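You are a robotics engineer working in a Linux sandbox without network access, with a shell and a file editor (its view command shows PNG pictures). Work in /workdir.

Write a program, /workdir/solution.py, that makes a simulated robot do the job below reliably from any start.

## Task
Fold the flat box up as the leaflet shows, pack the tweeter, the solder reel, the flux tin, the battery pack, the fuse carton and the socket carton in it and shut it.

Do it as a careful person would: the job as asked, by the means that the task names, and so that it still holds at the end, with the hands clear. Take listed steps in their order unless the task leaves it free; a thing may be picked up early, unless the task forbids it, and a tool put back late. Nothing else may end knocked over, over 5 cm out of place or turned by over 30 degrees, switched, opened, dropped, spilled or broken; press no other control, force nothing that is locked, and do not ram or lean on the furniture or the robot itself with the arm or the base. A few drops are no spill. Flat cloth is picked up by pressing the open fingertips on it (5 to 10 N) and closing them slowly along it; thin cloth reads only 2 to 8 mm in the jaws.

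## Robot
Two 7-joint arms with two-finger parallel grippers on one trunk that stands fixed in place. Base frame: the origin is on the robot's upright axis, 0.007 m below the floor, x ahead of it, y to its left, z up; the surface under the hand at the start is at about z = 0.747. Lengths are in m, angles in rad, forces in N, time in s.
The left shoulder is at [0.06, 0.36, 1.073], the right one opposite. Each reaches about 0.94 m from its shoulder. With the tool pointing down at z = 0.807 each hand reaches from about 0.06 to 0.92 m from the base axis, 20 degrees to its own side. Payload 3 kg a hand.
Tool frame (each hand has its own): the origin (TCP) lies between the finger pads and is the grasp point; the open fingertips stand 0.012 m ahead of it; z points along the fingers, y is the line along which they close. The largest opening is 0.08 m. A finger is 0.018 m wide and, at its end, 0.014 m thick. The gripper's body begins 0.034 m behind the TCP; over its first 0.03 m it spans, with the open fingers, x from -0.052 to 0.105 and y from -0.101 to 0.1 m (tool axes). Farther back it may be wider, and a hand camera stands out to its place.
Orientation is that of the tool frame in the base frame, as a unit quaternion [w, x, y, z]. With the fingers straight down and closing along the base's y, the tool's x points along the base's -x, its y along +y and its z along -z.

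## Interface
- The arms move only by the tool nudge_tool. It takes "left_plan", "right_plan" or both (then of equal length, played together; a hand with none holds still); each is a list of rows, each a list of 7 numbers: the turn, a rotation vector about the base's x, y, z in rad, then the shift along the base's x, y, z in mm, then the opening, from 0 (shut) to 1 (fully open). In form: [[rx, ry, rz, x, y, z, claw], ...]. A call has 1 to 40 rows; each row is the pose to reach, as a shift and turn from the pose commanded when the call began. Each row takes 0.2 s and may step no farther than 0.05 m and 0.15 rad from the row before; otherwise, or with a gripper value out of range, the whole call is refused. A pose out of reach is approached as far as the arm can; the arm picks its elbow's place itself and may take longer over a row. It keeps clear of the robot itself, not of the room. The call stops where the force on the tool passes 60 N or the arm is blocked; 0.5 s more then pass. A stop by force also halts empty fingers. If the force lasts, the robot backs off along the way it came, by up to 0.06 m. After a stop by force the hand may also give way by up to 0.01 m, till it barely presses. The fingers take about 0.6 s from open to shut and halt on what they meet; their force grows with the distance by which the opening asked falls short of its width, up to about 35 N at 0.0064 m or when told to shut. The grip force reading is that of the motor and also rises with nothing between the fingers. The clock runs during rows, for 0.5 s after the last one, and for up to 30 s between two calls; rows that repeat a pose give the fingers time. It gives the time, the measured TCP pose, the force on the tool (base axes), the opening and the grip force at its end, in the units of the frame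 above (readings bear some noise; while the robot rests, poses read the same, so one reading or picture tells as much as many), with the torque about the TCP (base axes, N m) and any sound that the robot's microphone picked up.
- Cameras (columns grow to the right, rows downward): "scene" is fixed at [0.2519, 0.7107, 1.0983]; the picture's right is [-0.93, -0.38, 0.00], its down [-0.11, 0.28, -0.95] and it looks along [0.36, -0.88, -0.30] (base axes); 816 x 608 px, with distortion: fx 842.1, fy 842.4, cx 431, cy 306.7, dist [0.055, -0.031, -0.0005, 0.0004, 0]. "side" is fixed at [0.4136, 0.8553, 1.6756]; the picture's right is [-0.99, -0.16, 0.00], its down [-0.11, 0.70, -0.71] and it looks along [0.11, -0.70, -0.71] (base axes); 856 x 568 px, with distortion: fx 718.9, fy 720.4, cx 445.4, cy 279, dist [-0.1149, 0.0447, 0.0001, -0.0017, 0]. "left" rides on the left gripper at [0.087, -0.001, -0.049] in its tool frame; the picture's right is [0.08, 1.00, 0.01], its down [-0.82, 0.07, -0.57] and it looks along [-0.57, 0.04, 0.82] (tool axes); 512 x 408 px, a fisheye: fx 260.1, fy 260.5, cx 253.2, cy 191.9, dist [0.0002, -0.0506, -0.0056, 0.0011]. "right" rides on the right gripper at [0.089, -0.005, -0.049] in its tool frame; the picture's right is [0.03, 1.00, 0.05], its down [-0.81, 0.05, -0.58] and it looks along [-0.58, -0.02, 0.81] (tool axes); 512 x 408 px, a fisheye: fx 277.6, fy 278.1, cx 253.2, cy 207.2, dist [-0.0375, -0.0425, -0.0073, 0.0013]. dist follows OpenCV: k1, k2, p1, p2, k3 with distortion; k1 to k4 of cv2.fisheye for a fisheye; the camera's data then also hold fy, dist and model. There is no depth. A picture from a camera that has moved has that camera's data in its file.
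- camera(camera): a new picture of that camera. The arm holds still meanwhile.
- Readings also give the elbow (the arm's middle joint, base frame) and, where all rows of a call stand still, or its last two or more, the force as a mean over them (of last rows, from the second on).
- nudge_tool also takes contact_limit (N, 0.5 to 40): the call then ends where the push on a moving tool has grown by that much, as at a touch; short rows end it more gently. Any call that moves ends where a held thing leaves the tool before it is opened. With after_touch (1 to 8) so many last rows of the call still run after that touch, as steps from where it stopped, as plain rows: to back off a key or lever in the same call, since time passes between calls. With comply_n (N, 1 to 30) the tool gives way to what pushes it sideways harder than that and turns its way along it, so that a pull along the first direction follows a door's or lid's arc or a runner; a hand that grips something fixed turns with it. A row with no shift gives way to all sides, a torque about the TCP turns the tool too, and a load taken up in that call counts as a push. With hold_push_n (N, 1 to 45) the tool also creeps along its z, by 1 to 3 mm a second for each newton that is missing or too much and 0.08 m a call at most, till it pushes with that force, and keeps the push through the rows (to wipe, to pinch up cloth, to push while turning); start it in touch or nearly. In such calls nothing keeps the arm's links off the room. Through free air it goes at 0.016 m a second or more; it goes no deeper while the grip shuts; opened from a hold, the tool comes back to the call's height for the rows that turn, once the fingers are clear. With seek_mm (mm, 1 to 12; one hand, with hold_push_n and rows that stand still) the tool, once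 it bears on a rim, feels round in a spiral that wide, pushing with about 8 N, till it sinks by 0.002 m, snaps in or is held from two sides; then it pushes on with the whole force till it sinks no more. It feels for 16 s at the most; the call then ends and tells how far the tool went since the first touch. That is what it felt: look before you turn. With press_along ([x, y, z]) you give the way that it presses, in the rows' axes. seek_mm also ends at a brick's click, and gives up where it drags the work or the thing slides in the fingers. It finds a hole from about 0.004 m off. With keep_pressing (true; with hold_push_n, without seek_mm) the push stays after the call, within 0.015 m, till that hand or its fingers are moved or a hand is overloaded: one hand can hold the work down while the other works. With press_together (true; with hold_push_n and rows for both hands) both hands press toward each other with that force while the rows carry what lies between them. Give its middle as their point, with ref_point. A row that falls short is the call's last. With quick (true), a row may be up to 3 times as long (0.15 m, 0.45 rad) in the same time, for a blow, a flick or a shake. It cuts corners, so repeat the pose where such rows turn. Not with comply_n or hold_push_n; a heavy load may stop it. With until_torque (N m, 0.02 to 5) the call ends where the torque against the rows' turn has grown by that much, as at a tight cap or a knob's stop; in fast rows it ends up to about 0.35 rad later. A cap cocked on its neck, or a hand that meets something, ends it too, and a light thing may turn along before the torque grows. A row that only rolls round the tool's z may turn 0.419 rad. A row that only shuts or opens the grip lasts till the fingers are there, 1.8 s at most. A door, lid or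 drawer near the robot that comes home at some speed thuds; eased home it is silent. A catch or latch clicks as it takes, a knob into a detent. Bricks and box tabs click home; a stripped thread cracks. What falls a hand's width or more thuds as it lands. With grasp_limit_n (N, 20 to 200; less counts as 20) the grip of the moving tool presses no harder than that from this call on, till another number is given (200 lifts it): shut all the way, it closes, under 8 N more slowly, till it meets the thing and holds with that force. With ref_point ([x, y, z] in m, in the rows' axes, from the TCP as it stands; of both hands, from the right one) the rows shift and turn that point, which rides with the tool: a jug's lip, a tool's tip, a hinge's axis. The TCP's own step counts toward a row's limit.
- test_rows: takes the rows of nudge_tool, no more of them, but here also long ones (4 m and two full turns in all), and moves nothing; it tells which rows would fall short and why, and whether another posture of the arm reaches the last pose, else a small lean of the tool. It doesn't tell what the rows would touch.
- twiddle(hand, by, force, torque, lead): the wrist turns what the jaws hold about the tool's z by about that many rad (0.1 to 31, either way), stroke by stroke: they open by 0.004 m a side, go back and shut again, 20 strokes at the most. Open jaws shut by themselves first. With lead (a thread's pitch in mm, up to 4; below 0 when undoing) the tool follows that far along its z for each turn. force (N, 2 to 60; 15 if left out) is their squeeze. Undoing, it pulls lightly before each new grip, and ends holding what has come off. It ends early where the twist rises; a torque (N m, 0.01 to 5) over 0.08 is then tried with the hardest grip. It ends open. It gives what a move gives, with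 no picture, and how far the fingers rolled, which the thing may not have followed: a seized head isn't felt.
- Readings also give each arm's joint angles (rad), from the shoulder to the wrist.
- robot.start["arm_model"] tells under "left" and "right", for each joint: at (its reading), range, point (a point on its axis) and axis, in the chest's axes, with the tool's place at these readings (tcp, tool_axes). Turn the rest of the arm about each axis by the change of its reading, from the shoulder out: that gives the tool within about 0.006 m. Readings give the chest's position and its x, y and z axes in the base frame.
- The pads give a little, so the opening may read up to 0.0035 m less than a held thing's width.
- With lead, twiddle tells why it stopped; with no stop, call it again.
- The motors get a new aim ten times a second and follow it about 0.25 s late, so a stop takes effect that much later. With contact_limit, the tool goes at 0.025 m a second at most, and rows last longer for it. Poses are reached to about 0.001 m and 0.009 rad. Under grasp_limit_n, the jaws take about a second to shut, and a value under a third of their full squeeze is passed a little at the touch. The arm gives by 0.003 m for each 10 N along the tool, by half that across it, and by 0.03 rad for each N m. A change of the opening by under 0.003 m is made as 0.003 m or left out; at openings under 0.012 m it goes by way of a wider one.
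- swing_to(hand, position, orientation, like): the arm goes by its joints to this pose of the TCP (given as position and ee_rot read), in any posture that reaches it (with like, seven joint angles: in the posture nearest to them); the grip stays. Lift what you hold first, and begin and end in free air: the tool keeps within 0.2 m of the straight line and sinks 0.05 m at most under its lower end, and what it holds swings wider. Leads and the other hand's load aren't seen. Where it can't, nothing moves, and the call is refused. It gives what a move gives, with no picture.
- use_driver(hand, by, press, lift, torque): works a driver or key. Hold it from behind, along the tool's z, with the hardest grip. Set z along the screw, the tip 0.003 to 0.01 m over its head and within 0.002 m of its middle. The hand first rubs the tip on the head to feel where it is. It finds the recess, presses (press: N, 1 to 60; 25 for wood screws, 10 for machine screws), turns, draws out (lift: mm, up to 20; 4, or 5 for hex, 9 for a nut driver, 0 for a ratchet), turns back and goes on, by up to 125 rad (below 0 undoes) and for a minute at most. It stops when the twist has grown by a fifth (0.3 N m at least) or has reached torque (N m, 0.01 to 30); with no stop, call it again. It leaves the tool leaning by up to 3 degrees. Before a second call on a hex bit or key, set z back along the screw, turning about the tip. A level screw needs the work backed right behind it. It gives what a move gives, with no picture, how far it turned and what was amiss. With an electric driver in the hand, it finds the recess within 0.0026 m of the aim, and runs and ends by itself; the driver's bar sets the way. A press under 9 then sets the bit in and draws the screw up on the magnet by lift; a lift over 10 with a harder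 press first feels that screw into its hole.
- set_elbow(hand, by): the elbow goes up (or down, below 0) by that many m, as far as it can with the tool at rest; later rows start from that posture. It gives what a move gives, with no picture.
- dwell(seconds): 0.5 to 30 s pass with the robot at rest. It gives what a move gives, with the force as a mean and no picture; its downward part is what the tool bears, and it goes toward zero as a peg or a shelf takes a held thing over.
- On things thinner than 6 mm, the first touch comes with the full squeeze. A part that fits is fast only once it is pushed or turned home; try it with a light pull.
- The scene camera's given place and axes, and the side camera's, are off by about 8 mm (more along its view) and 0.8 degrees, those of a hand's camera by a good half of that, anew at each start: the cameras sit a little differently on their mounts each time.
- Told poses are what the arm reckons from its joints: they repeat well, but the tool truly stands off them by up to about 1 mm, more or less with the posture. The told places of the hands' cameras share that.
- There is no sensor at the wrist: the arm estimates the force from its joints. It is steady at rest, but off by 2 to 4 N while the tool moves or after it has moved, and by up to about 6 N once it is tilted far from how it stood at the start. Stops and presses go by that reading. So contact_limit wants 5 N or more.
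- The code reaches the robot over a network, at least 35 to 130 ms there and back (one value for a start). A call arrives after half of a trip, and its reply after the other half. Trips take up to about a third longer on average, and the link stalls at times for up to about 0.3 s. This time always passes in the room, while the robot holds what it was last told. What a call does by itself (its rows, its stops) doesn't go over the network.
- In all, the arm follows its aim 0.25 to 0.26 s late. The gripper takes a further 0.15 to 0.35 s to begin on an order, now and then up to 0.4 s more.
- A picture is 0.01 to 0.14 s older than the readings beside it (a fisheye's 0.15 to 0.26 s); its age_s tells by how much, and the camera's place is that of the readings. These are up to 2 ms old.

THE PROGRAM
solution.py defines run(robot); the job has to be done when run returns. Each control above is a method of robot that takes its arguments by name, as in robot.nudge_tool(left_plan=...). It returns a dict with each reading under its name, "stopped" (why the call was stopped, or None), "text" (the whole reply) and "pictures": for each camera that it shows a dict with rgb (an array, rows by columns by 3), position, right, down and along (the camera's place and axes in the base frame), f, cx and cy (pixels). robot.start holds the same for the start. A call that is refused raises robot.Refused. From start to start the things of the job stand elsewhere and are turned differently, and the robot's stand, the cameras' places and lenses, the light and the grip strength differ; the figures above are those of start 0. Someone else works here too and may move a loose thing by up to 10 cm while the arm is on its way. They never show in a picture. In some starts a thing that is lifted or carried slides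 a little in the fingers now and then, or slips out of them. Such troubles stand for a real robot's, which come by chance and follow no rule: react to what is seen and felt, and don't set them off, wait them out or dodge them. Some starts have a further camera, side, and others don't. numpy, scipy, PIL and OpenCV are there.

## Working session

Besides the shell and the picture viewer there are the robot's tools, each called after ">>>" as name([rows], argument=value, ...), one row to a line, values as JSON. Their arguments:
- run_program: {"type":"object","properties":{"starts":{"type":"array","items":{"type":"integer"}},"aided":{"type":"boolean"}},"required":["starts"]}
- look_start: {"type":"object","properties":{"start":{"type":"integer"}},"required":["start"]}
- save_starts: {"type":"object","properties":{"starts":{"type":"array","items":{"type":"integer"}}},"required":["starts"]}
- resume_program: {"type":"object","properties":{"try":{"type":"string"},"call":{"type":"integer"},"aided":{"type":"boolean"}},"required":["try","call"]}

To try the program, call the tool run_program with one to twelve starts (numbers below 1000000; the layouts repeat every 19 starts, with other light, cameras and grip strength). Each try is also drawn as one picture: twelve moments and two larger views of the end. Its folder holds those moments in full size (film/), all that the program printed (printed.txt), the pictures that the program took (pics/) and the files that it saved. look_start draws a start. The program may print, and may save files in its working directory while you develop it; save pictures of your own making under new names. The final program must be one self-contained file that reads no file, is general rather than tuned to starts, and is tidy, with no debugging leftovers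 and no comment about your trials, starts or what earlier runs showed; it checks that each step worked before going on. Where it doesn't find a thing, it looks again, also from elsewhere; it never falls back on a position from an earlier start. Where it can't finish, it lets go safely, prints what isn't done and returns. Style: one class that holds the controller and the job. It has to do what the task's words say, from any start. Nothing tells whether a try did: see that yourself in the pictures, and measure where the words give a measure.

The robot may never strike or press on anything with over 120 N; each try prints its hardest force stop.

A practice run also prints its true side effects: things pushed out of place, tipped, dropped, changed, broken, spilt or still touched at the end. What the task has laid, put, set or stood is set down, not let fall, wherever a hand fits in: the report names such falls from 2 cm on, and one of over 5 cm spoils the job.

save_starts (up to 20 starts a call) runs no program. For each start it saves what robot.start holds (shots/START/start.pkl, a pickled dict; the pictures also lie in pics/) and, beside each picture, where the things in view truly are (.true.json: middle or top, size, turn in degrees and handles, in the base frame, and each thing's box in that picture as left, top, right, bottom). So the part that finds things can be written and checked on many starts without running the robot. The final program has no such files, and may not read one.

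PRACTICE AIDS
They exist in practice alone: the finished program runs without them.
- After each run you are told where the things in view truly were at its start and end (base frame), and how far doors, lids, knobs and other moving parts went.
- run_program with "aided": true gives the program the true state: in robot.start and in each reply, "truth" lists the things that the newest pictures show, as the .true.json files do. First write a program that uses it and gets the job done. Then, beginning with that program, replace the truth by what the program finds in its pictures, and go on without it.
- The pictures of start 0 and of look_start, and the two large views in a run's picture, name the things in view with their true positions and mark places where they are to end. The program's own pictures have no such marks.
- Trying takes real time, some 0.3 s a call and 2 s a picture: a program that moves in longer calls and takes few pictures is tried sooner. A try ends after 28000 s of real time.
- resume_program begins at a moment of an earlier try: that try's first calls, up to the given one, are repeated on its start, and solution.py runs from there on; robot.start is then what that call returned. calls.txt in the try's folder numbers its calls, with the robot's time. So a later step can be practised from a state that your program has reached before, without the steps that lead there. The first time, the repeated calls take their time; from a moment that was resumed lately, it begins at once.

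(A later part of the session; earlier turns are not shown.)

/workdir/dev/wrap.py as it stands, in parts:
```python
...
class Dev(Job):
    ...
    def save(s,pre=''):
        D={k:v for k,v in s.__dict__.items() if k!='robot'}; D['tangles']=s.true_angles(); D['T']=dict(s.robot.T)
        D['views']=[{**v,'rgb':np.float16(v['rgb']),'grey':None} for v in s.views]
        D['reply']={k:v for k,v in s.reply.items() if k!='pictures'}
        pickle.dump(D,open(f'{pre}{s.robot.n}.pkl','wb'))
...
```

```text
truly, at the start (base frame, m): flat box middle [0.509, 0.093, 0.742], turned 161.0 degrees; tweeter middle [0.615, 0.296, 0.752], turned 128.0 degrees; flat box inside top [0.509, 0.092, 0.744], turned 161.0 degrees; solder reel middle [0.612, -0.34, 0.751], turned 142.0 degrees; flux tin middle [0.407, 0.281, 0.749], turned -135.0 degrees; battery pack middle [0.527, -0.405, 0.749], turned 36.0 degrees; fuse carton middle [0.494, -0.336, 0.75], turned -43.0 degrees; socket carton middle [0.591, 0.402, 0.751], turned -24.0 degrees; flat box right front ear middle [0.432, 0.233, 0.742], turned to -0.0 degrees (shut 90.0, open 0.0); flat box inner wall middle [0.56, 0.24, 0.742], turned to 0.0 degrees (shut 90.0, open 0.0); flat box wall top middle [0.552, 0.216, 0.742], turned to -0.0 degrees (shut 90.0, open 0.0); flat box front wall middle [0.544, 0.192, 0.742], turned to -0.0 degrees (shut 90.0, open 0.0); flat box right side middle [0.397, 0.132, 0.742], turned to 0.0 degrees (shut 90.0, open 0.0); flat box left lid wing middle [0.544, -0.138, 0.742], turned to 0.0 degrees (shut 90.0, open 0.0); flat box left front ear middle [0.657, 0.155, 0.742], turned to -0.0 degrees (shut 90.0, open 0.0); flat box lid flap middle [0.411, -0.188, 0.742], turned to 0.0 degrees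 (shut 90.0, open 0.0)
truly, at the end (base frame, m): flat box middle [0.536, 0.054, 0.742], turned -177.0 degrees; tweeter middle [0.54, 0.011, 0.755], turned 146.0 degrees; flat box inside top [0.536, 0.052, 0.744], turned -177.0 degrees; solder reel middle [0.586, 0.017, 0.754], turned 124.0 degrees; flux tin middle [0.488, 0.01, 0.752], turned -90.0 degrees; battery pack middle [0.532, 0.074, 0.752], turned 2.0 degrees; fuse carton middle [0.475, 0.075, 0.753], turned 3.0 degrees; socket carton middle [0.593, 0.081, 0.754], turned 2.0 degrees; flat box lid middle [0.536, 0.048, 0.787], turned to 90.3 degrees (shut 90.0, open 0.0); flat box wall top middle [0.532, 0.132, 0.788], turned to 81.6 degrees (shut 90.0, open 0.0); flat box lid flap middle [0.532, 0.125, 0.769], turned to 89.7 degrees (shut 90.0, open 0.0); flat box inner wall middle [0.532, 0.128, 0.766], turned to 97.4 degrees (shut 90.0, open 0.0); flat box front wall middle [0.532, 0.135, 0.765], turned to 89.4 degrees (shut 90.0, open 0.0); flat box left lid wing middle [0.629, 0.056, 0.77], turned to 87.4 degrees (shut 90.0, open 0.0); flat box right lid wing middle [0.443, 0.047, 0.77], turned to 87.4 degrees (shut 90.0, open 0.0); flat box left front ear middle [0.6, 0.135, 0.765], turned to 89.6 degrees (shut 90.0, open 0.0)
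truly, parts that move: flat box right front ear turns from 90 (shut) to 0 (open) degrees: -0 at the start, -17.9 to 140.8 on the way, 89.6 at the end; flat box inner wall turns from 90 (shut) to 0 (open) degrees: 0 at the start, -0.1 to 109.5 on the way, 97.4 at the end; flat box wall top turns from 90 (shut) to 0 (open) degrees: -0 at the start, -0.1 to 98.8 on the way, 81.6 at the end; flat box front wall turns from 90 (shut) to 0 (open) degrees: -0 at the start, -0 to 93.7 on the way, 89.4 at the end; flat box right side turns from 90 (shut) to 0 (open) degrees: 0 at the start, 0 to 144.5 on the way, 89 at the end; flat box left lid wing turns from 90 (shut) to 0 (open) degrees: 0 at the start, 0 to 105.3 on the way, 87.4 at the end; flat box left front ear turns from 90 (shut) to 0 (open) degrees: -0 at the start, -15.8 to 139 on the way, 89.6 at the end; flat box lid flap turns from 90 (shut) to 0 (open) degrees: 0 at the start, 0 to 122.1 on the way, 89.7 at the end
Setback in folding the near side: stopped in row 1 (right hand): the force on the tool passed its limit at 60 N (the readings are from after the stop); the commanded pose is now the measured one
The box is folded, packed and shut.

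start 5044: the program ran to its end; ended at 2508 s after 1435 calls; force stops 0; side effects: none; picture: runs/149_start5044/film.png
truly, at the start (base frame, m): flat box middle [0.527, 0.016, 0.74], turned -160.0 degrees; tweeter middle [0.582, 0.394, 0.749], turned 91.0 degrees; flat box inside top [0.528, 0.015, 0.741], turned -160.0 degrees; solder reel middle [0.446, 0.218, 0.747], turned -84.0 degrees; flux tin middle [0.429, -0.255, 0.748], turned -14.0 degrees; battery pack middle [0.397, 0.442, 0.746], turned -158.0 degrees; fuse carton middle [0.635, -0.397, 0.747], turned -1.0 degrees; socket carton middle [0.514, -0.426, 0.747], turned 159.0 degrees; flat box left front ear middle [0.603, 0.157, 0.74], turned to -0.0 degrees (shut 90.0, open 0.0); leaflet middle [0.83, 0.103, 0.871], turned -83.0 degrees; flat box lid middle [0.596, -0.175, 0.74], turned to 0.0 degrees (shut 90.0, open 0.0); flat box lid flap middle [0.628, -0.264, 0.74], turned to 0.0 degrees (shut 90.0, open 0.0); flat box left lid wing middle [0.7, -0.141, 0.74], turned to 0.0 degrees (shut 90.0, open 0.0); flat box right lid wing middle [0.494, -0.215, 0.74], turned to 0.0 degrees (shut 90.0, open 0.0); flat box back wall middle [0.562, -0.082, 0.74], turned to -0.0 degrees (shut 90.0, open 0.0); flat box inner wall middle [0.474, 0.163, 0.74], turned to 0.0 degrees (shut 90.0, open 0.0)
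truly, at the end (base frame, m): flat box middle [0.527, 0.056, 0.74], turned -177.0 degrees; tweeter middle [0.532, 0.014, 0.752], turned 94.0 degrees; flat box inside top [0.527, 0.054, 0.741], turned -177.0 degrees; solder reel middle [0.579, 0.018, 0.75], turned -90.0 degrees; flux tin middle [0.478, 0.011, 0.751], turned 18.0 degrees; battery pack middle [0.525, 0.079, 0.749], turned -177.0 degrees; fuse carton middle [0.466, 0.074, 0.75], turned 3.0 degrees; socket carton middle [0.584, 0.08, 0.75], turned 3.0 degrees; flat box lid middle [0.527, 0.048, 0.784], turned to 93.1 degrees (shut 90.0, open 0.0); flat box wall top middle [0.523, 0.134, 0.785], turned to 85.7 degrees (shut 90.0, open 0.0); flat box lid flap middle [0.523, 0.126, 0.766], turned to 86.5 degrees (shut 90.0, open 0.0); flat box inner wall middle [0.523, 0.13, 0.763], turned to 93.4 degrees (shut 90.0, open 0.0); flat box front wall middle [0.523, 0.137, 0.762], turned to 89.4 degrees (shut 90.0, open 0.0); flat box left lid wing middle [0.62, 0.056, 0.767], turned to 87.5 degrees (shut 90.0, open 0.0); flat box right lid wing middle [0.434, 0.047, 0.767], turned to 87.5 degrees (shut 90.0, open 0.0); flat box left front ear middle [0.591, 0.137, 0.763], turned to 89.6 degrees (shut 90.0, open 0.0)
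truly, parts that move: flat box left front ear turns from 90 (shut) to 0 (open) degrees: -0 at the start, -17.7 to 138.6 on the way, 89.6 at the end; flat box lid turns from 90 (shut) to 0 (open) degrees: 0 at the start, -0.1 to 93.1 on the way, 93.1 at the end; flat box lid flap turns from 90 (shut) to 0 (open) degrees: 0 at the start, 0 to 124.4 on the way, 86.5 at the end; flat box left lid wing turns from 90 (shut) to 0 (open) degrees: 0 at the start, 0 to 104.4 on the way, 87.5 at the end; flat box right lid wing turns from 90 (shut) to 0 (open) degrees: 0 at the start, 0 to 114.7 on the way, 87.5 at the end; flat box back wall turns from 90 (shut) to 0 (open) degrees: -0 at the start, -0 to 90.6 on the way, 87.2 at the end; flat box inner wall turns from 90 (shut) to 0 (open) degrees: 0 at the start, 0 to 109.1 on the way, 93.4 at the end; flat box wall top turns from 90 (shut) to 0 (open) degrees: -0 at the start, -0 to 98.7 on the way, 85.7 at the end
Setback in moving the flux tin aside: the flux tin was missed
The box is folded, packed and shut.

start 6052: the program ran to its end; ended at 1831 s after 984 calls; force stops 0; side effects: none; picture: runs/149_start6052/film.png
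truly, at the start (base frame, m): flat box middle [0.612, -0.056, 0.748], turned 171.0 degrees; tweeter middle [0.634, 0.293, 0.757], turned 157.0 degrees; flat box inside top [0.612, -0.058, 0.749], turned 171.0 degrees; solder reel middle [0.556, 0.183, 0.757], turned -155.0 degrees; flux tin middle [0.719, 0.245, 0.755], turned 31.0 degrees; battery pack middle [0.444, -0.16, 0.755], turned 101.0 degrees; fuse carton middle [0.495, -0.457, 0.755], turned 29.0 degrees; socket carton middle [0.757, -0.432, 0.756], turned -124.0 degrees; flat box right lid wing middle [0.472, -0.243, 0.748], turned to 0.0 degrees (shut 90.0, open 0.0); flat box right back ear middle [0.479, -0.14, 0.748], turned to 0.0 degrees (shut 90.0, open 0.0); flat box lid middle [0.581, -0.257, 0.748], turned to 0.0 degrees (shut 90.0, open 0.0); flat box inner wall middle [0.636, 0.098, 0.748], turned to 0.0 degrees (shut 90.0, open 0.0); flat box back wall middle [0.596, -0.159, 0.748], turned to -0.0 degrees (shut 90.0, open 0.0); flat box wall top middle [0.632, 0.073, 0.748], turned to -0.0 degrees (shut 90.0, open 0.0); flat box right front ear middle [0.511, 0.068, 0.748], turned to -0.0 degrees (shut 90.0, open 0.0); flat box lid flap middle [0.566, -0.35, 0.748], turned to 0.0 degrees (shut 90.0, open 0.0)
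truly, at the end (base frame, m): flat box middle [0.568, 0.058, 0.748], turned 175.0 degrees; tweeter middle [0.565, 0.016, 0.76], turned 162.0 degrees; flat box inside top [0.568, 0.056, 0.749], turned 175.0 degrees; solder reel middle [0.612, 0.017, 0.76], turned -175.0 degrees; flux tin middle [0.513, 0.022, 0.758], turned 71.0 degrees; battery pack middle [0.567, 0.081, 0.758], turned -4.0 degrees; fuse carton middle [0.512, 0.084, 0.758], turned -4.0 degrees; socket carton middle [0.628, 0.075, 0.759], turned 176.0 degrees; flat box lid middle [0.568, 0.051, 0.794], turned to 92.1 degrees (shut 90.0, open 0.0); flat box wall top middle [0.575, 0.136, 0.794], turned to 80.6 degrees (shut 90.0, open 0.0); flat box lid flap middle [0.574, 0.128, 0.777], turned to 87.2 degrees (shut 90.0, open 0.0); flat box inner wall middle [0.574, 0.132, 0.772], turned to 98.4 degrees (shut 90.0, open 0.0); flat box front wall middle [0.575, 0.139, 0.771], turned to 89.4 degrees (shut 90.0, open 0.0); flat box left lid wing middle [0.661, 0.046, 0.777], turned to 87.4 degrees (shut 90.0, open 0.0); flat box right lid wing middle [0.476, 0.061, 0.777], turned to 87.4 degrees (shut 90.0, open 0.0); flat box left front ear middle [0.643, 0.131, 0.771], turned to 89.6 degrees (shut 90.0, open 0.0)
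truly, parts that move: flat box right lid wing turns from 90 (shut) to 0 (open) degrees: 0 at the start, 0 to 113 on the way, 87.4 at the end; flat box right back ear turns from 90 (shut) to 0 (open) degrees: 0 at the start, -23.9 to 157.2 on the way, 89.3 at the end; flat box lid turns from 90 (shut) to 0 (open) degrees: 0 at the start, -0.3 to 92.1 on the way, 92.1 at the end; flat box inner wall turns from 90 (shut) to 0 (open) degrees: 0 at the start, -0.1 to 109.3 on the way, 98.4 at the end; flat box back wall turns from 90 (shut) to 0 (open) degrees: -0 at the start, -0 to 91 on the way, 87.1 at the end; flat box wall top turns from 90 (shut) to 0 (open) degrees: -0 at the start, -0.1 to 98.8 on the way, 80.6 at the end; flat box right front ear turns from 90 (shut) to 0 (open) degrees: -0 at the start, -23.5 to 138 on the way, 89.6 at the end; flat box lid flap turns from 90 (shut) to 0 (open) degrees: 0 at the start, 0 to 123.9 on the way, 87.2 at the end
Carrying the battery pack: stopped in row 6 (right hand): the force on the tool changed by as much as was asked; the commanded pose now lies on the row's line, as far along as the tool got
The box is folded, packed and shut.

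start 7060: the program ran to its end; ended at 2276 s after 1191 calls; force stops 0; side effects: none; picture: runs/149_start7060/film.png
truly, at the start (base frame, m): flat box middle [0.539, -0.021, 0.734], turned 167.0 degrees; tweeter middle [0.659, 0.204, 0.742], turned 11.0 degrees; flat box inside top [0.538, -0.023, 0.735], turned 167.0 degrees; solder reel middle [0.591, 0.192, 0.742], turned 102.0 degrees; flux tin middle [0.565, 0.262, 0.741], turned -35.0 degrees; battery pack middle [0.666, -0.239, 0.74], turned -119.0 degrees; fuse carton middle [0.346, -0.325, 0.741], turned -58.0 degrees; socket carton middle [0.595, -0.462, 0.742], turned -161.0 degrees; flat box left lid wing middle [0.6, -0.246, 0.734], turned to 0.0 degrees (shut 90.0, open 0.0); flat box lid middle [0.494, -0.219, 0.734], turned to 0.0 degrees (shut 90.0, open 0.0); flat box left back ear middle [0.632, -0.149, 0.734], turned to 0.0 degrees (shut 90.0, open 0.0); flat box lid flap middle [0.473, -0.312, 0.734], turned to 0.0 degrees (shut 90.0, open 0.0); flat box back wall middle [0.516, -0.123, 0.734], turned to -0.0 degrees (shut 90.0, open 0.0); leaflet middle [0.818, -0.112, 0.865], turned -93.0 degrees; flat box right lid wing middle [0.387, -0.198, 0.734], turned to 0.0 degrees (shut 90.0, open 0.0); flat box inner wall middle [0.573, 0.13, 0.734], turned to 0.0 degrees (shut 90.0, open 0.0)
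truly, at the end (base frame, m): flat box middle [0.512, 0.055, 0.734], turned 177.0 degrees; tweeter middle [0.51, 0.011, 0.745], turned 19.0 degrees; flat box inside top [0.512, 0.053, 0.735], turned 177.0 degrees; solder reel middle [0.56, 0.014, 0.745], turned 86.0 degrees; flux tin middle [0.46, 0.017, 0.744], turned 7.0 degrees; battery pack middle [0.513, 0.075, 0.743], turned 177.0 degrees; fuse carton middle [0.457, 0.079, 0.744], turned 177.0 degrees; socket carton middle [0.571, 0.073, 0.745], turned 177.0 degrees; flat box lid middle [0.512, 0.049, 0.777], turned to 92.7 degrees (shut 90.0, open 0.0); flat box wall top middle [0.517, 0.133, 0.779], turned to 87.0 degrees (shut 90.0, open 0.0); flat box lid flap middle [0.516, 0.125, 0.756], turned to 87.2 degrees (shut 90.0, open 0.0); flat box inner wall middle [0.516, 0.129, 0.757], turned to 92.1 degrees (shut 90.0, open 0.0); flat box front wall middle [0.517, 0.136, 0.756], turned to 89.3 degrees (shut 90.0, open 0.0); flat box right lid wing middle [0.419, 0.056, 0.759], turned to 87.5 degrees (shut 90.0, open 0.0); flat box right front ear middle [0.449, 0.137, 0.757], turned to 89.6 degrees (shut 90.0, open 0.0); flat box left lid wing middle [0.605, 0.046, 0.759], turned to 87.5 degrees (shut 90.0, open 0.0)
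truly, parts that move: flat box left lid wing turns from 90 (shut) to 0 (open) degrees: 0 at the start, 0 to 104.8 on the way, 87.5 at the end; flat box lid turns from 90 (shut) to 0 (open) degrees: 0 at the start, 0 to 92.7 on the way, 92.7 at the end; flat box left back ear turns from 90 (shut) to 0 (open) degrees: 0 at the start, -12.6 to 158.8 on the way, 91.5 at the end; flat box lid flap turns from 90 (shut) to 0 (open) degrees: 0 at the start, 0 to 124.4 on the way, 87.2 at the end; flat box back wall turns from 90 (shut) to 0 (open) degrees: -0 at the start, -0.1 to 90.6 on the way, 88.8 at the end; flat box right lid wing turns from 90 (shut) to 0 (open) degrees: 0 at the start, 0 to 112.8 on the way, 87.5 at the end; flat box inner wall turns from 90 (shut) to 0 (open) degrees: 0 at the start, 0 to 106.8 on the way, 92.1 at the end; flat box left side turns from 90 (shut) to 0 (open) degrees: 0 at the start, 0 to 142.7 on the way, 89.4 at the end
The box is folded, packed and shut.

start 8068: the program ran to its end; ended at 3651 s after 1849 calls; force stops 0; side effects: none; picture: runs/149_start8068/film.png
truly, at the start (base frame, m): flat box middle [0.527, -0.051, 0.741], turned 174.0 degrees; tweeter middle [0.691, -0.343, 0.75], turned 4.0 degrees; flat box inside top [0.526, -0.052, 0.742], turned 174.0 degrees; solder reel middle [0.399, -0.419, 0.749], turned -60.0 degrees; flux tin middle [0.443, 0.271, 0.749], turned -109.0 degrees; battery pack middle [0.52, -0.442, 0.748], turned -2.0 degrees; fuse carton middle [0.712, 0.135, 0.748], turned 166.0 degrees; socket carton middle [0.501, 0.164, 0.749], turned -160.0 degrees; flat box inner wall middle [0.543, 0.104, 0.741], turned to 0.0 degrees (shut 90.0, open 0.0); flat box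 wall top middle [0.54, 0.079, 0.741], turned to -0.0 degrees (shut 90.0, open 0.0); flat box left front ear middle [0.656, 0.043, 0.741], turned to -0.0 degrees (shut 90.0, open 0.0); flat box front wall middle [0.538, 0.053, 0.741], turned to -0.0 degrees (shut 90.0, open 0.0); flat box lid flap middle [0.495, -0.347, 0.741], turned to 0.0 degrees (shut 90.0, open 0.0); flat box lid middle [0.505, -0.253, 0.741], turned to 0.0 degrees (shut 90.0, open 0.0); flat box right lid wing middle [0.396, -0.244, 0.741], turned to 0.0 degrees (shut 90.0, open 0.0); blue jack plug middle [0.576, 0.398, 0.746], turned 142.0 degrees
truly, at the end (base frame, m): flat box middle [0.534, 0.056, 0.741], turned -179.0 degrees; tweeter middle [0.534, 0.013, 0.753], turned 6.0 degrees; flat box inside top [0.534, 0.054, 0.742], turned -179.0 degrees; flux tin middle [0.484, 0.013, 0.752], turned -65.0 degrees; battery pack middle [0.53, 0.076, 0.751], turned 0.0 degrees; fuse carton middle [0.475, 0.075, 0.751], turned -179.0 degrees; socket carton middle [0.588, 0.078, 0.752], turned -179.0 degrees; flat box lid middle [0.534, 0.049, 0.783], turned to 94.5 degrees (shut 90.0, open 0.0); flat box wall top middle [0.532, 0.135, 0.786], turned to 85.4 degrees (shut 90.0, open 0.0); flat box inner wall middle [0.533, 0.131, 0.764], turned to 93.7 degrees (shut 90.0, open 0.0); flat box lid flap middle [0.533, 0.126, 0.762], turned to 85.1 degrees (shut 90.0, open 0.0); flat box front wall middle [0.532, 0.138, 0.763], turned to 89.4 degrees (shut 90.0, open 0.0); flat box right front ear middle [0.464, 0.133, 0.763], turned to 89.6 degrees (shut 90.0, open 0.0); flat box right lid wing middle [0.441, 0.05, 0.766], turned to 87.6 degrees (shut 90.0, open 0.0); flat box left front ear middle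 [0.601, 0.136, 0.763], turned to 89.6 degrees (shut 90.0, open 0.0); flat box left lid wing middle [0.627, 0.053, 0.766], turned to 87.6 degrees (shut 90.0, open 0.0)
truly, parts that move: flat box inner wall turns from 90 (shut) to 0 (open) degrees: 0 at the start, 0 to 110.1 on the way, 93.7 at the end; flat box wall top turns from 90 (shut) to 0 (open) degrees: -0 at the start, -0 to 97.9 on the way, 85.4 at the end; flat box left front ear turns from 90 (shut) to 0 (open) degrees: -0 at the start, -5.3 to 139.5 on the way, 89.6 at the end; flat box front wall turns from 90 (shut) to 0 (open) degrees: -0 at the start, -0 to 94.6 on the way, 89.4 at the end; flat box lid flap turns from 90 (shut) to 0 (open) degrees: 0 at the start, 0 to 124.6 on the way, 85.1 at the end; flat box lid turns from 90 (shut) to 0 (open) degrees: 0 at the start, -0.5 to 94.5 on the way, 94.5 at the end; flat box right lid wing turns from 90 (shut) to 0 (open) degrees: 0 at the start, 0 to 114.6 on the way, 87.6 at the end; flat box back wall turns from 90 (shut) to 0 (open) degrees: -0 at the start, -0 to 90.7 on the way, 87.3 at the end
Setback in moving the battery pack aside: the battery pack was missed
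The box is folded, packed and shut.

start 9076: the program ran to its end; ended at 2661 s after 1399 calls; force stops 0; side effects: none; picture: runs/149_start9076/film.png
truly, at the start (base frame, m): flat box middle [0.555, 0.038, 0.732], turned -12.0 degrees; tweeter middle [0.694, -0.28, 0.742], turned 163.0 degrees; flat box inside top [0.555, 0.04, 0.733], turned -12.0 degrees; solder reel middle [0.801, 0.329, 0.741], turned -79.0 degrees; flux tin middle [0.443, 0.279, 0.74], turned 2.0 degrees; battery pack middle [0.51, 0.425, 0.739], turned 175.0 degrees; fuse carton middle [0.558, -0.332, 0.74], turned 123.0 degrees; socket carton middle [0.635, -0.416, 0.741], turned 57.0 degrees; flat box lid middle [0.597, 0.237, 0.732], turned to 0.0 degrees (shut 90.0, open 0.0); flat box back wall middle [0.577, 0.14, 0.732], turned to -0.0 degrees (shut 90.0, open 0.0); flat box right front ear middle [0.649, -0.091, 0.732], turned to -0.0 degrees (shut 90.0, open 0.0); flat box right lid wing middle [0.705, 0.217, 0.732], turned to 0.0 degrees (shut 90.0, open 0.0); flat box left lid wing middle [0.491, 0.263, 0.732], turned to 0.0 degrees (shut 90.0, open 0.0); flat box lid flap middle [0.617, 0.33, 0.732], turned to 0.0 degrees (shut 90.0, open 0.0); flat box inner wall middle [0.523, -0.114, 0.732], turned to 0.0 degrees (shut 90.0, open 0.0); flat box right back ear middle [0.693, 0.115, 0.732], turned to 0.0 degrees (shut 90.0, open 0.0)
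truly, at the end (base frame, m): flat box middle [0.56, -0.115, 0.732], turned 7.0 degrees; tweeter middle [0.553, -0.076, 0.745], turned 157.0 degrees; flat box inside top [0.56, -0.113, 0.733], turned 7.0 degrees; solder reel middle [0.601, -0.072, 0.744], turned -16.0 degrees; flux tin middle [0.503, -0.084, 0.743], turned -21.0 degrees; battery pack middle [0.56, -0.14, 0.742], turned -172.0 degrees; fuse carton middle [0.503, -0.148, 0.743], turned -173.0 degrees; socket carton middle [0.62, -0.132, 0.744], turned -172.0 degrees; flat box lid middle [0.559, -0.108, 0.776], turned to 92.8 degrees (shut 90.0, open 0.0); flat box wall top middle [0.569, -0.193, 0.777], turned to 87.9 degrees (shut 90.0, open 0.0); flat box lid flap middle [0.568, -0.185, 0.758], turned to 86.9 degrees (shut 90.0, open 0.0); flat box inner wall middle [0.569, -0.189, 0.755], turned to 91.2 degrees (shut 90.0, open 0.0); flat box front wall middle [0.569, -0.196, 0.755], turned to 89.3 degrees (shut 90.0, open 0.0); flat box left lid wing middle [0.467, -0.122, 0.759], turned to 87.5 degrees (shut 90.0, open 0.0); flat box right lid wing middle [0.652, -0.1, 0.759], turned to 87.5 degrees (shut 90.0, open 0.0); flat box left front ear middle [0.501, -0.201, 0.755], turned to 89.6 degrees (shut 90.0, open 0.0)
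truly, parts that move: flat box lid turns from 90 (shut) to 0 (open) degrees: 0 at the start, 0 to 92.8 on the way, 92.8 at the end; flat box back wall turns from 90 (shut) to 0 (open) degrees: -0 at the start, -0.2 to 90.6 on the way, 87.6 at the end; flat box right front ear turns from 90 (shut) to 0 (open) degrees: -0 at the start, -16.2 to 138.2 on the way, 89.6 at the end; flat box right lid wing turns from 90 (shut) to 0 (open) degrees: 0 at the start, 0 to 110.8 on the way, 87.5 at the end; flat box left lid wing turns from 90 (shut) to 0 (open) degrees: 0 at the start, 0 to 117 on the way, 87.5 at the end; flat box lid flap turns from 90 (shut) to 0 (open) degrees: 0 at the start, -6.1 to 120 on the way, 86.9 at the end; flat box inner wall turns from 90 (shut) to 0 (open) degrees: 0 at the start, 0 to 108.6 on the way, 91.2 at the end; flat box right back ear turns from 90 (shut) to 0 (open) degrees: 0 at the start, -16.6 to 157.6 on the way, 90.7 at the end
The box is folded, packed and shut.

start 10078: the program ran to its end; ended at 2576 s after 1384 calls; force stops 0; side effects: none; picture: runs/149_start10078/film.png
truly, at the start (base frame, m): flat box middle [0.703, -0.104, 0.742], turned 169.0 degrees; tweeter middle [0.631, 0.235, 0.752], turned 167.0 degrees; flat box inside top [0.703, -0.105, 0.744], turned 169.0 degrees; solder reel middle [0.512, -0.144, 0.75], turned -46.0 degrees; flux tin middle [0.809, 0.163, 0.75], turned -119.0 degrees; battery pack middle [0.541, 0.021, 0.749], turned 165.0 degrees; fuse carton middle [0.91, -0.404, 0.751], turned -100.0 degrees; socket carton middle [0.65, -0.462, 0.751], turned -39.0 degrees; flat box right front ear middle [0.606, 0.023, 0.742], turned to -0.0 degrees (shut 90.0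, open 0.0); flat box lid middle [0.666, -0.303, 0.742], turned to 0.0 degrees (shut 90.0, open 0.0); flat box right lid wing middle [0.558, -0.286, 0.742], turned to 0.0 degrees (shut 90.0, open 0.0); flat box lid flap middle [0.649, -0.396, 0.742], turned to 0.0 degrees (shut 90.0, open 0.0); flat box back wall middle [0.684, -0.206, 0.742], turned to -0.0 degrees (shut 90.0, open 0.0); flat box right back ear middle [0.568, -0.184, 0.742], turned to 0.0 degrees (shut 90.0, open 0.0); flat box inner wall middle [0.732, 0.049, 0.742], turned to 0.0 degrees (shut 90.0, open 0.0); flat box right side middle [0.586, -0.082, 0.742], turned to 0.0 degrees (shut 90.0, open 0.0)
truly, at the end (base frame, m): flat box middle [0.569, 0.046, 0.742], turned 176.0 degrees; tweeter middle [0.566, 0.004, 0.755], turned 170.0 degrees; flat box inside top [0.568, 0.044, 0.744], turned 176.0 degrees; solder reel middle [0.615, 0.005, 0.753], turned -115.0 degrees; flux tin middle [0.515, 0.009, 0.753], turned -77.0 degrees; battery pack middle [0.568, 0.066, 0.752], turned 176.0 degrees; fuse carton middle [0.512, 0.071, 0.754], turned 176.0 degrees; socket carton middle [0.625, 0.064, 0.754], turned -4.0 degrees; flat box lid middle [0.568, 0.039, 0.786], turned to 93.2 degrees (shut 90.0, open 0.0); flat box wall top middle [0.574, 0.124, 0.788], turned to 81.3 degrees (shut 90.0, open 0.0); flat box lid flap middle [0.573, 0.116, 0.766], turned to 86.5 degrees (shut 90.0, open 0.0); flat box inner wall middle [0.574, 0.12, 0.766], turned to 97.7 degrees (shut 90.0, open 0.0); flat box front wall middle [0.574, 0.127, 0.765], turned to 89.4 degrees (shut 90.0, open 0.0); flat box right lid wing middle [0.476, 0.048, 0.769], turned to 87.5 degrees (shut 90.0, open 0.0); flat box left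 lid wing middle [0.661, 0.035, 0.769], turned to 87.5 degrees (shut 90.0, open 0.0); flat box right front ear middle [0.506, 0.129, 0.765], turned to 89.6 degrees (shut 90.0, open 0.0)
truly, parts that move: flat box right front ear turns from 90 (shut) to 0 (open) degrees: -0 at the start, -6.8 to 141.4 on the way, 89.6 at the end; flat box lid turns from 90 (shut) to 0 (open) degrees: 0 at the start, -0.1 to 93.2 on the way, 93.2 at the end; flat box right lid wing turns from 90 (shut) to 0 (open) degrees: 0 at the start, 0 to 111 on the way, 87.5 at the end; flat box lid flap turns from 90 (shut) to 0 (open) degrees: 0 at the start, 0 to 122 on the way, 86.5 at the end; flat box back wall turns from 90 (shut) to 0 (open) degrees: -0 at the start, -0.1 to 90.6 on the way, 87.9 at the end; flat box right back ear turns from 90 (shut) to 0 (open) degrees: 0 at the start, -6.9 to 159.7 on the way, 91.9 at the end; flat box inner wall turns from 90 (shut) to 0 (open) degrees: 0 at the start, 0 to 110 on the way, 97.7 at the end; flat box right side turns from 90 (shut) to 0 (open) degrees: 0 at the start, 0 to 140.4 on the way, 89.3 at the end
Setback in moving the socket carton aside: stopped in row 6 (right hand): the force on the tool changed by as much as was asked; the commanded pose now lies on the row's line, as far along as the tool got
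The box is folded, packed and shut.

start 11082: the program ran to its end; ended at 2579 s after 1481 calls; force stops 0; side effects: none; picture: runs/149_start11082/film.png
truly, at the start (base frame, m): flat box middle [0.532, 0.061, 0.736], turned -176.0 degrees; tweeter middle [0.587, 0.359, 0.745], turned 160.0 degrees; flat box inside top [0.532, 0.059, 0.738], turned -176.0 degrees; solder reel middle [0.679, -0.215, 0.745], turned 140.0 degrees; flux tin middle [0.504, 0.292, 0.744], turned -41.0 degrees; battery pack middle [0.394, -0.275, 0.742], turned -67.0 degrees; fuse carton middle [0.61, 0.291, 0.744], turned -178.0 degrees; socket carton middle [0.552, -0.312, 0.744], turned 127.0 degrees; flat box inner wall middle [0.521, 0.216, 0.736], turned to 0.0 degrees (shut 90.0, open 0.0); flat box wall top middle [0.523, 0.191, 0.736], turned to -0.0 degrees (shut 90.0, open 0.0); flat box front wall middle [0.525, 0.165, 0.736], turned to -0.0 degrees (shut 90.0, open 0.0); flat box right front ear middle [0.406, 0.159, 0.736], turned to -0.0 degrees (shut 90.0, open 0.0); flat box left front ear middle [0.643, 0.176, 0.736], turned to -0.0 degrees (shut 90.0, open 0.0); flat box lid flap middle [0.553, -0.236, 0.736], turned to 0.0 degrees (shut 90.0, open 0.0); flat box lid middle [0.546, -0.142, 0.736], turned to 0.0 degrees (shut 90.0, open 0.0); flat box right lid wing middle [0.437, -0.152, 0.736], turned to 0.0 degrees (shut 90.0, open 0.0)
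truly, at the end (base frame, m): flat box middle [0.529, 0.055, 0.736], turned 179.0 degrees; tweeter middle [0.528, 0.021, 0.748], turned 114.0 degrees; flat box inside top [0.529, 0.054, 0.738], turned 179.0 degrees; solder reel middle [0.577, 0.019, 0.748], turned 90.0 degrees; flux tin middle [0.477, 0.017, 0.747], turned 0.0 degrees; battery pack middle [0.527, 0.08, 0.745], turned 0.0 degrees; fuse carton middle [0.468, 0.08, 0.747], turned 180.0 degrees; socket carton middle [0.586, 0.079, 0.747], turned 179.0 degrees; flat box lid middle [0.528, 0.048, 0.781], turned to 93.2 degrees (shut 90.0, open 0.0); flat box wall top middle [0.529, 0.134, 0.781], turned to 86.2 degrees (shut 90.0, open 0.0); flat box lid flap middle [0.529, 0.126, 0.762], turned to 86.4 degrees (shut 90.0, open 0.0); flat box inner wall middle [0.529, 0.13, 0.759], turned to 92.9 degrees (shut 90.0, open 0.0); flat box front wall middle [0.529, 0.137, 0.759], turned to 89.3 degrees (shut 90.0, open 0.0); flat box left lid wing middle [0.621, 0.05, 0.763], turned to 87.5 degrees (shut 90.0, open 0.0); flat box right lid wing middle [0.436, 0.052, 0.763], turned to 87.5 degrees (shut 90.0, open 0.0); flat box left front ear middle [0.598, 0.133, 0.759], turned to 89.6 degrees (shut 90.0, open 0.0)
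truly, parts that move: flat box inner wall turns from 90 (shut) to 0 (open) degrees: 0 at the start, 0 to 109.3 on the way, 92.9 at the end; flat box wall top turns from 90 (shut) to 0 (open) degrees: -0 at the start, -0 to 98.8 on the way, 86.2 at the end; flat box front wall turns from 90 (shut) to 0 (open) degrees: -0 at the start, -0 to 93.5 on the way, 89.3 at the end; flat box right front ear turns from 90 (shut) to 0 (open) degrees: -0 at the start, -20.7 to 137.3 on the way, 89.6 at the end; flat box left front ear turns from 90 (shut) to 0 (open) degrees: -0 at the start, -18.9 to 139.4 on the way, 89.6 at the end; flat box lid flap turns from 90 (shut) to 0 (open) degrees: 0 at the start, 0 to 122.9 on the way, 86.4 at the end; flat box lid turns from 90 (shut) to 0 (open) degrees: 0 at the start, -0.1 to 93.2 on the way, 93.2 at the end; flat box right lid wing turns from 90 (shut) to 0 (open) degrees: 0 at the start, 0 to 115.9 on the way, 87.5 at the end
Setback in packing the tweeter: the tweeter was missed
The box is folded, packed and shut.

start 12098: the program ran to its end; ended at 2330 s after 1229 calls; force stops 0; side effects: none; picture: runs/149_start12098/film.png
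truly, at the start (base frame, m): flat box middle [0.672, -0.007, 0.744], turned -180.0 degrees; tweeter middle [0.489, 0.066, 0.753], turned 110.0 degrees; flat box inside top [0.672, -0.008, 0.745], turned -180.0 degrees; solder reel middle [0.523, -0.246, 0.751], turned -41.0 degrees; flux tin middle [0.526, -0.443, 0.751], turned 130.0 degrees; battery pack middle [0.677, 0.278, 0.75], turned 32.0 degrees; fuse carton middle [0.585, 0.302, 0.751], turned -143.0 degrees; socket carton middle [0.793, -0.33, 0.752], turned -46.0 degrees; flat box right lid wing middle [0.564, -0.213, 0.744], turned to 0.0 degrees (shut 90.0, open 0.0); flat box lid flap middle [0.674, -0.305, 0.744], turned to 0.0 degrees (shut 90.0, open 0.0); flat box lid middle [0.673, -0.21, 0.744], turned to 0.0 degrees (shut 90.0, open 0.0); flat box right back ear middle [0.554, -0.111, 0.744], turned to 0.0 degrees (shut 90.0, open 0.0); flat box back wall middle [0.673, -0.111, 0.744], turned to -0.0 degrees (shut 90.0, open 0.0); flat box right front ear middle [0.553, 0.099, 0.744], turned to -0.0 degrees (shut 90.0, open 0.0); flat box inner wall middle [0.672, 0.149, 0.744], turned to 0.0 degrees (shut 90.0, open 0.0); flat box wall top middle [0.672, 0.123, 0.744], turned to -0.0 degrees (shut 90.0, open 0.0)
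truly, at the end (base frame, m): flat box middle [0.552, 0.055, 0.744], turned -176.0 degrees; tweeter middle [0.556, 0.015, 0.756], turned 147.0 degrees; flat box inside top [0.553, 0.053, 0.745], turned -176.0 degrees; solder reel middle [0.602, 0.021, 0.754], turned -78.0 degrees; flux tin middle [0.505, 0.011, 0.754], turned 179.0 degrees; battery pack middle [0.548, 0.078, 0.753], turned 2.0 degrees; fuse carton middle [0.492, 0.076, 0.754], turned -176.0 degrees; socket carton middle [0.604, 0.085, 0.755], turned 3.0 degrees; flat box lid middle [0.553, 0.049, 0.788], turned to 92.2 degrees (shut 90.0, open 0.0); flat box wall top middle [0.547, 0.133, 0.789], turned to 86.3 degrees (shut 90.0, open 0.0); flat box lid flap middle [0.548, 0.125, 0.769], turned to 87.6 degrees (shut 90.0, open 0.0); flat box inner wall middle [0.548, 0.13, 0.767], turned to 92.8 degrees (shut 90.0, open 0.0); flat box front wall middle [0.547, 0.137, 0.766], turned to 89.3 degrees (shut 90.0, open 0.0); flat box left lid wing middle [0.645, 0.057, 0.771], turned to 87.5 degrees (shut 90.0, open 0.0); flat box right lid wing middle [0.46, 0.046, 0.771], turned to 87.5 degrees (shut 90.0, open 0.0); flat box left front ear middle [0.616, 0.138, 0.767], turned to 89.6 degrees (shut 90.0, open 0.0)
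truly, parts that move: flat box right lid wing turns from 90 (shut) to 0 (open) degrees: 0 at the start, 0 to 114.6 on the way, 87.5 at the end; flat box lid flap turns from 90 (shut) to 0 (open) degrees: 0 at the start, 0 to 123.1 on the way, 87.6 at the end; flat box lid turns from 90 (shut) to 0 (open) degrees: 0 at the start, 0 to 92.2 on the way, 92.2 at the end; flat box right back ear turns from 90 (shut) to 0 (open) degrees: 0 at the start, -18.2 to 159.1 on the way, 92 at the end; flat box back wall turns from 90 (shut) to 0 (open) degrees: -0 at the start, -0.1 to 90.6 on the way, 88.2 at the end; flat box right front ear turns from 90 (shut) to 0 (open) degrees: -0 at the start, -17.8 to 141.1 on the way, 89.6 at the end; flat box inner wall turns from 90 (shut) to 0 (open) degrees: 0 at the start, -0.1 to 109.6 on the way, 92.8 at the end; flat box wall top turns from 90 (shut) to 0 (open) degrees: -0 at the start, -0.1 to 98.9 on the way, 86.3 at the end
Setback in folding the far side: it found no way there; nothing moved
The box is folded, packed and shut.
```

```bash
cd /workdir/dev; cp ../solution.py sol_149.py; ls ../runs/149_start8068/ ../runs/149_start8068/film | head -40; ls ../runs/149_start8068/pics | tail -24; python - <<'E'
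import glob
from PIL import Image, ImageDraw
R=sorted(glob.glob('/workdir/runs/149_*'))
M=Image.new('RGB',(6*320,4*255))
for i,r in enumerate(R):
    h='right' if r.endswith('9076') else 'left'
    P=sorted(glob.glob(r+f'/pics/*_{h}.png'),key=lambda f:int(f.split('/')[-1].split('_')[0]))
    for k,p in enumerate((P[-3],P[-1])):
        im=Image.open(p).convert('RGB').crop((76,0,436,287)).resize((320,255)); ImageDraw.Draw(im).text((3,3),r.split('start')[1],fill='yellow'); M.paste(im,((i%3*2+k)*320,i//3*255))
M.save('a.png')
E
```

```text
../runs/149_start8068/:
calls.txt
film
film.png
pics
printed.txt
solution.py

../runs/149_start8068/film:
00_0s.png
01_75s.png
02_162s.png
03_402s.png
04_679s.png
05_934s.png
06_1280s.png
07_1746s.png
08_2266s.png
09_2785s.png
10_3252s.png
11_3651s.png
823_left.json
823_left.png
824_right.json
824_right.png
842_right.json
842_right.png
844_left.json
844_left.png
845_right.json
845_right.png
866_left.json
866_left.png
867_right.json
867_right.png
883_left.json
883_left.png
884_right.json
884_right.png
913_left.json
913_left.png
914_right.json
914_right.png
920_left.json
920_left.png
```

View /workdir/dev/a.png

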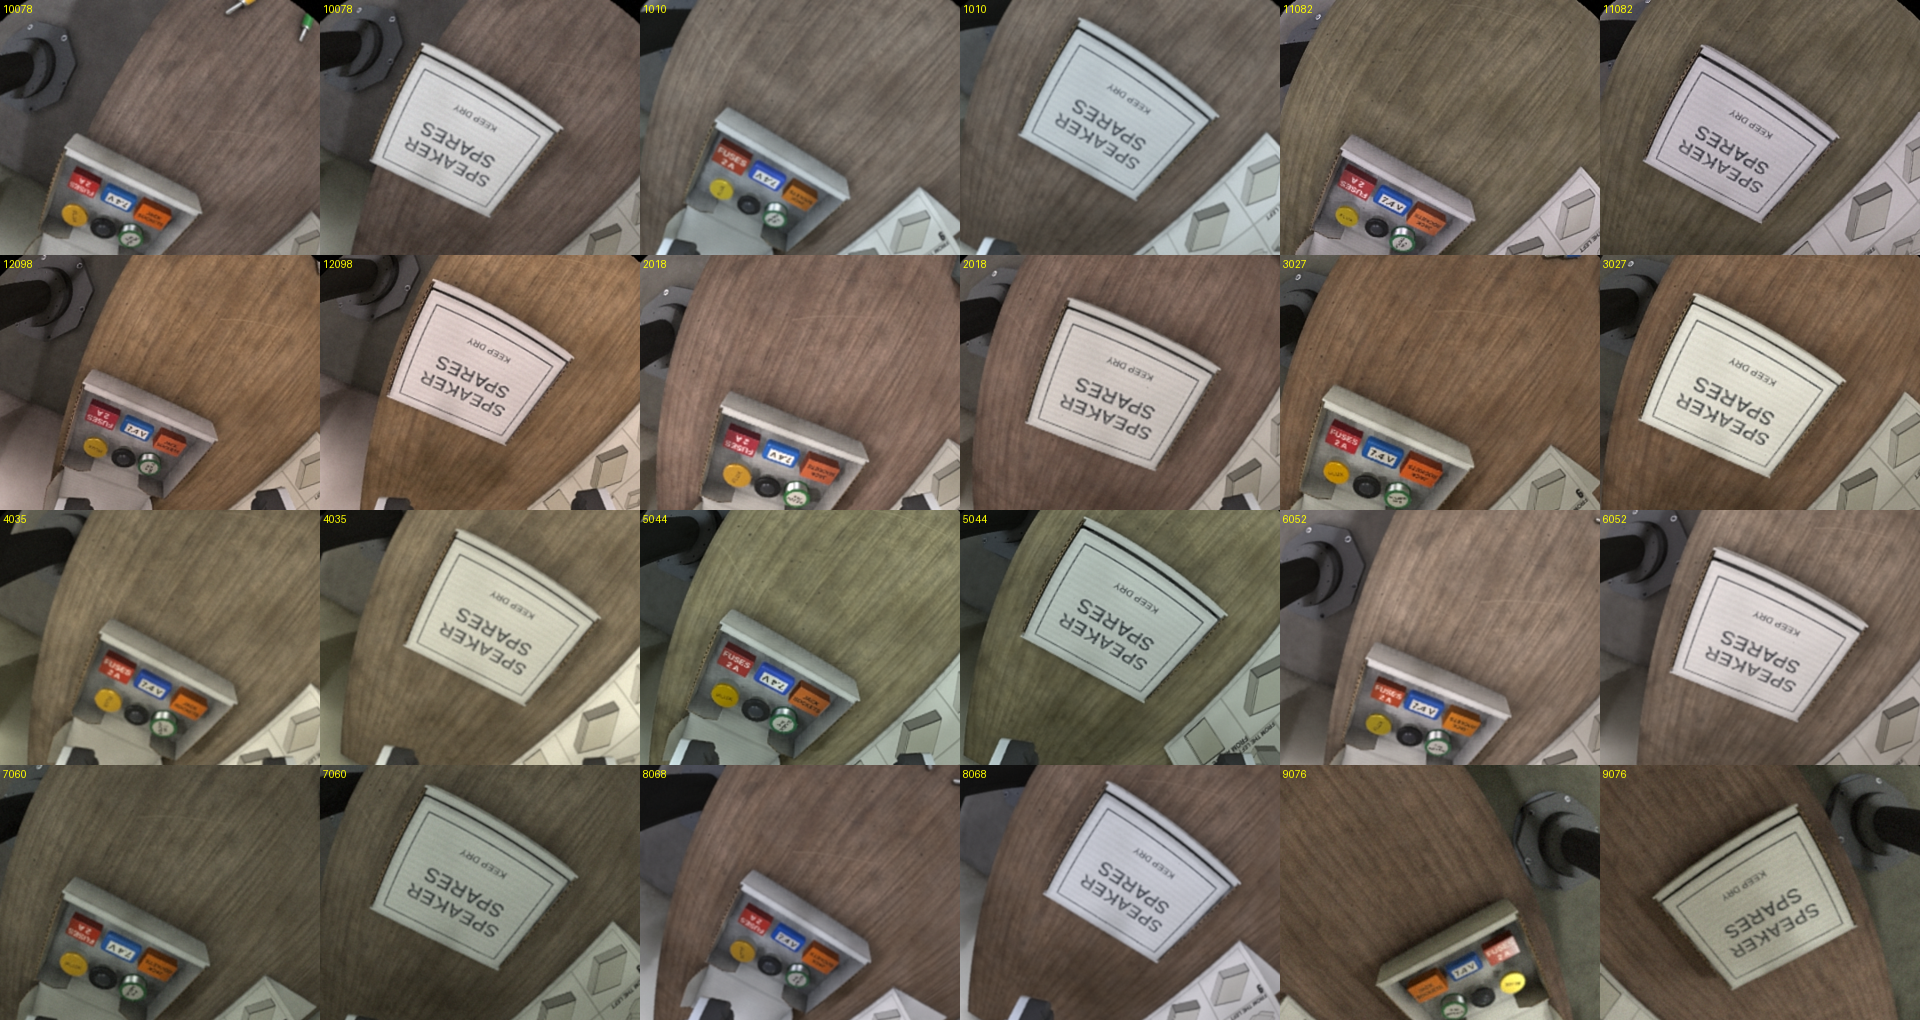

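```bash
cd /workdir && cmp solution.py dev/sol_149.py && echo same && wc -l solution.py && python -c "
import ast,sys
ast.parse(open('solution.py').read()); print('parses')
for s in [1010, 2018, 3027, 4035, 5044, 6052, 7060, 8068, 9076, 10078, 11082, 12098]: print(s, s%19)
" && grep -n "open(\|pickle\|truth\|imwrite\|\.save(" solution.py
```

```text
same
1465 solution.py
parses
1010 3
2018 4
3027 6
4035 7
5044 9
6052 10
7060 11
8068 12
9076 13
10078 8
11082 5
12098 14
```

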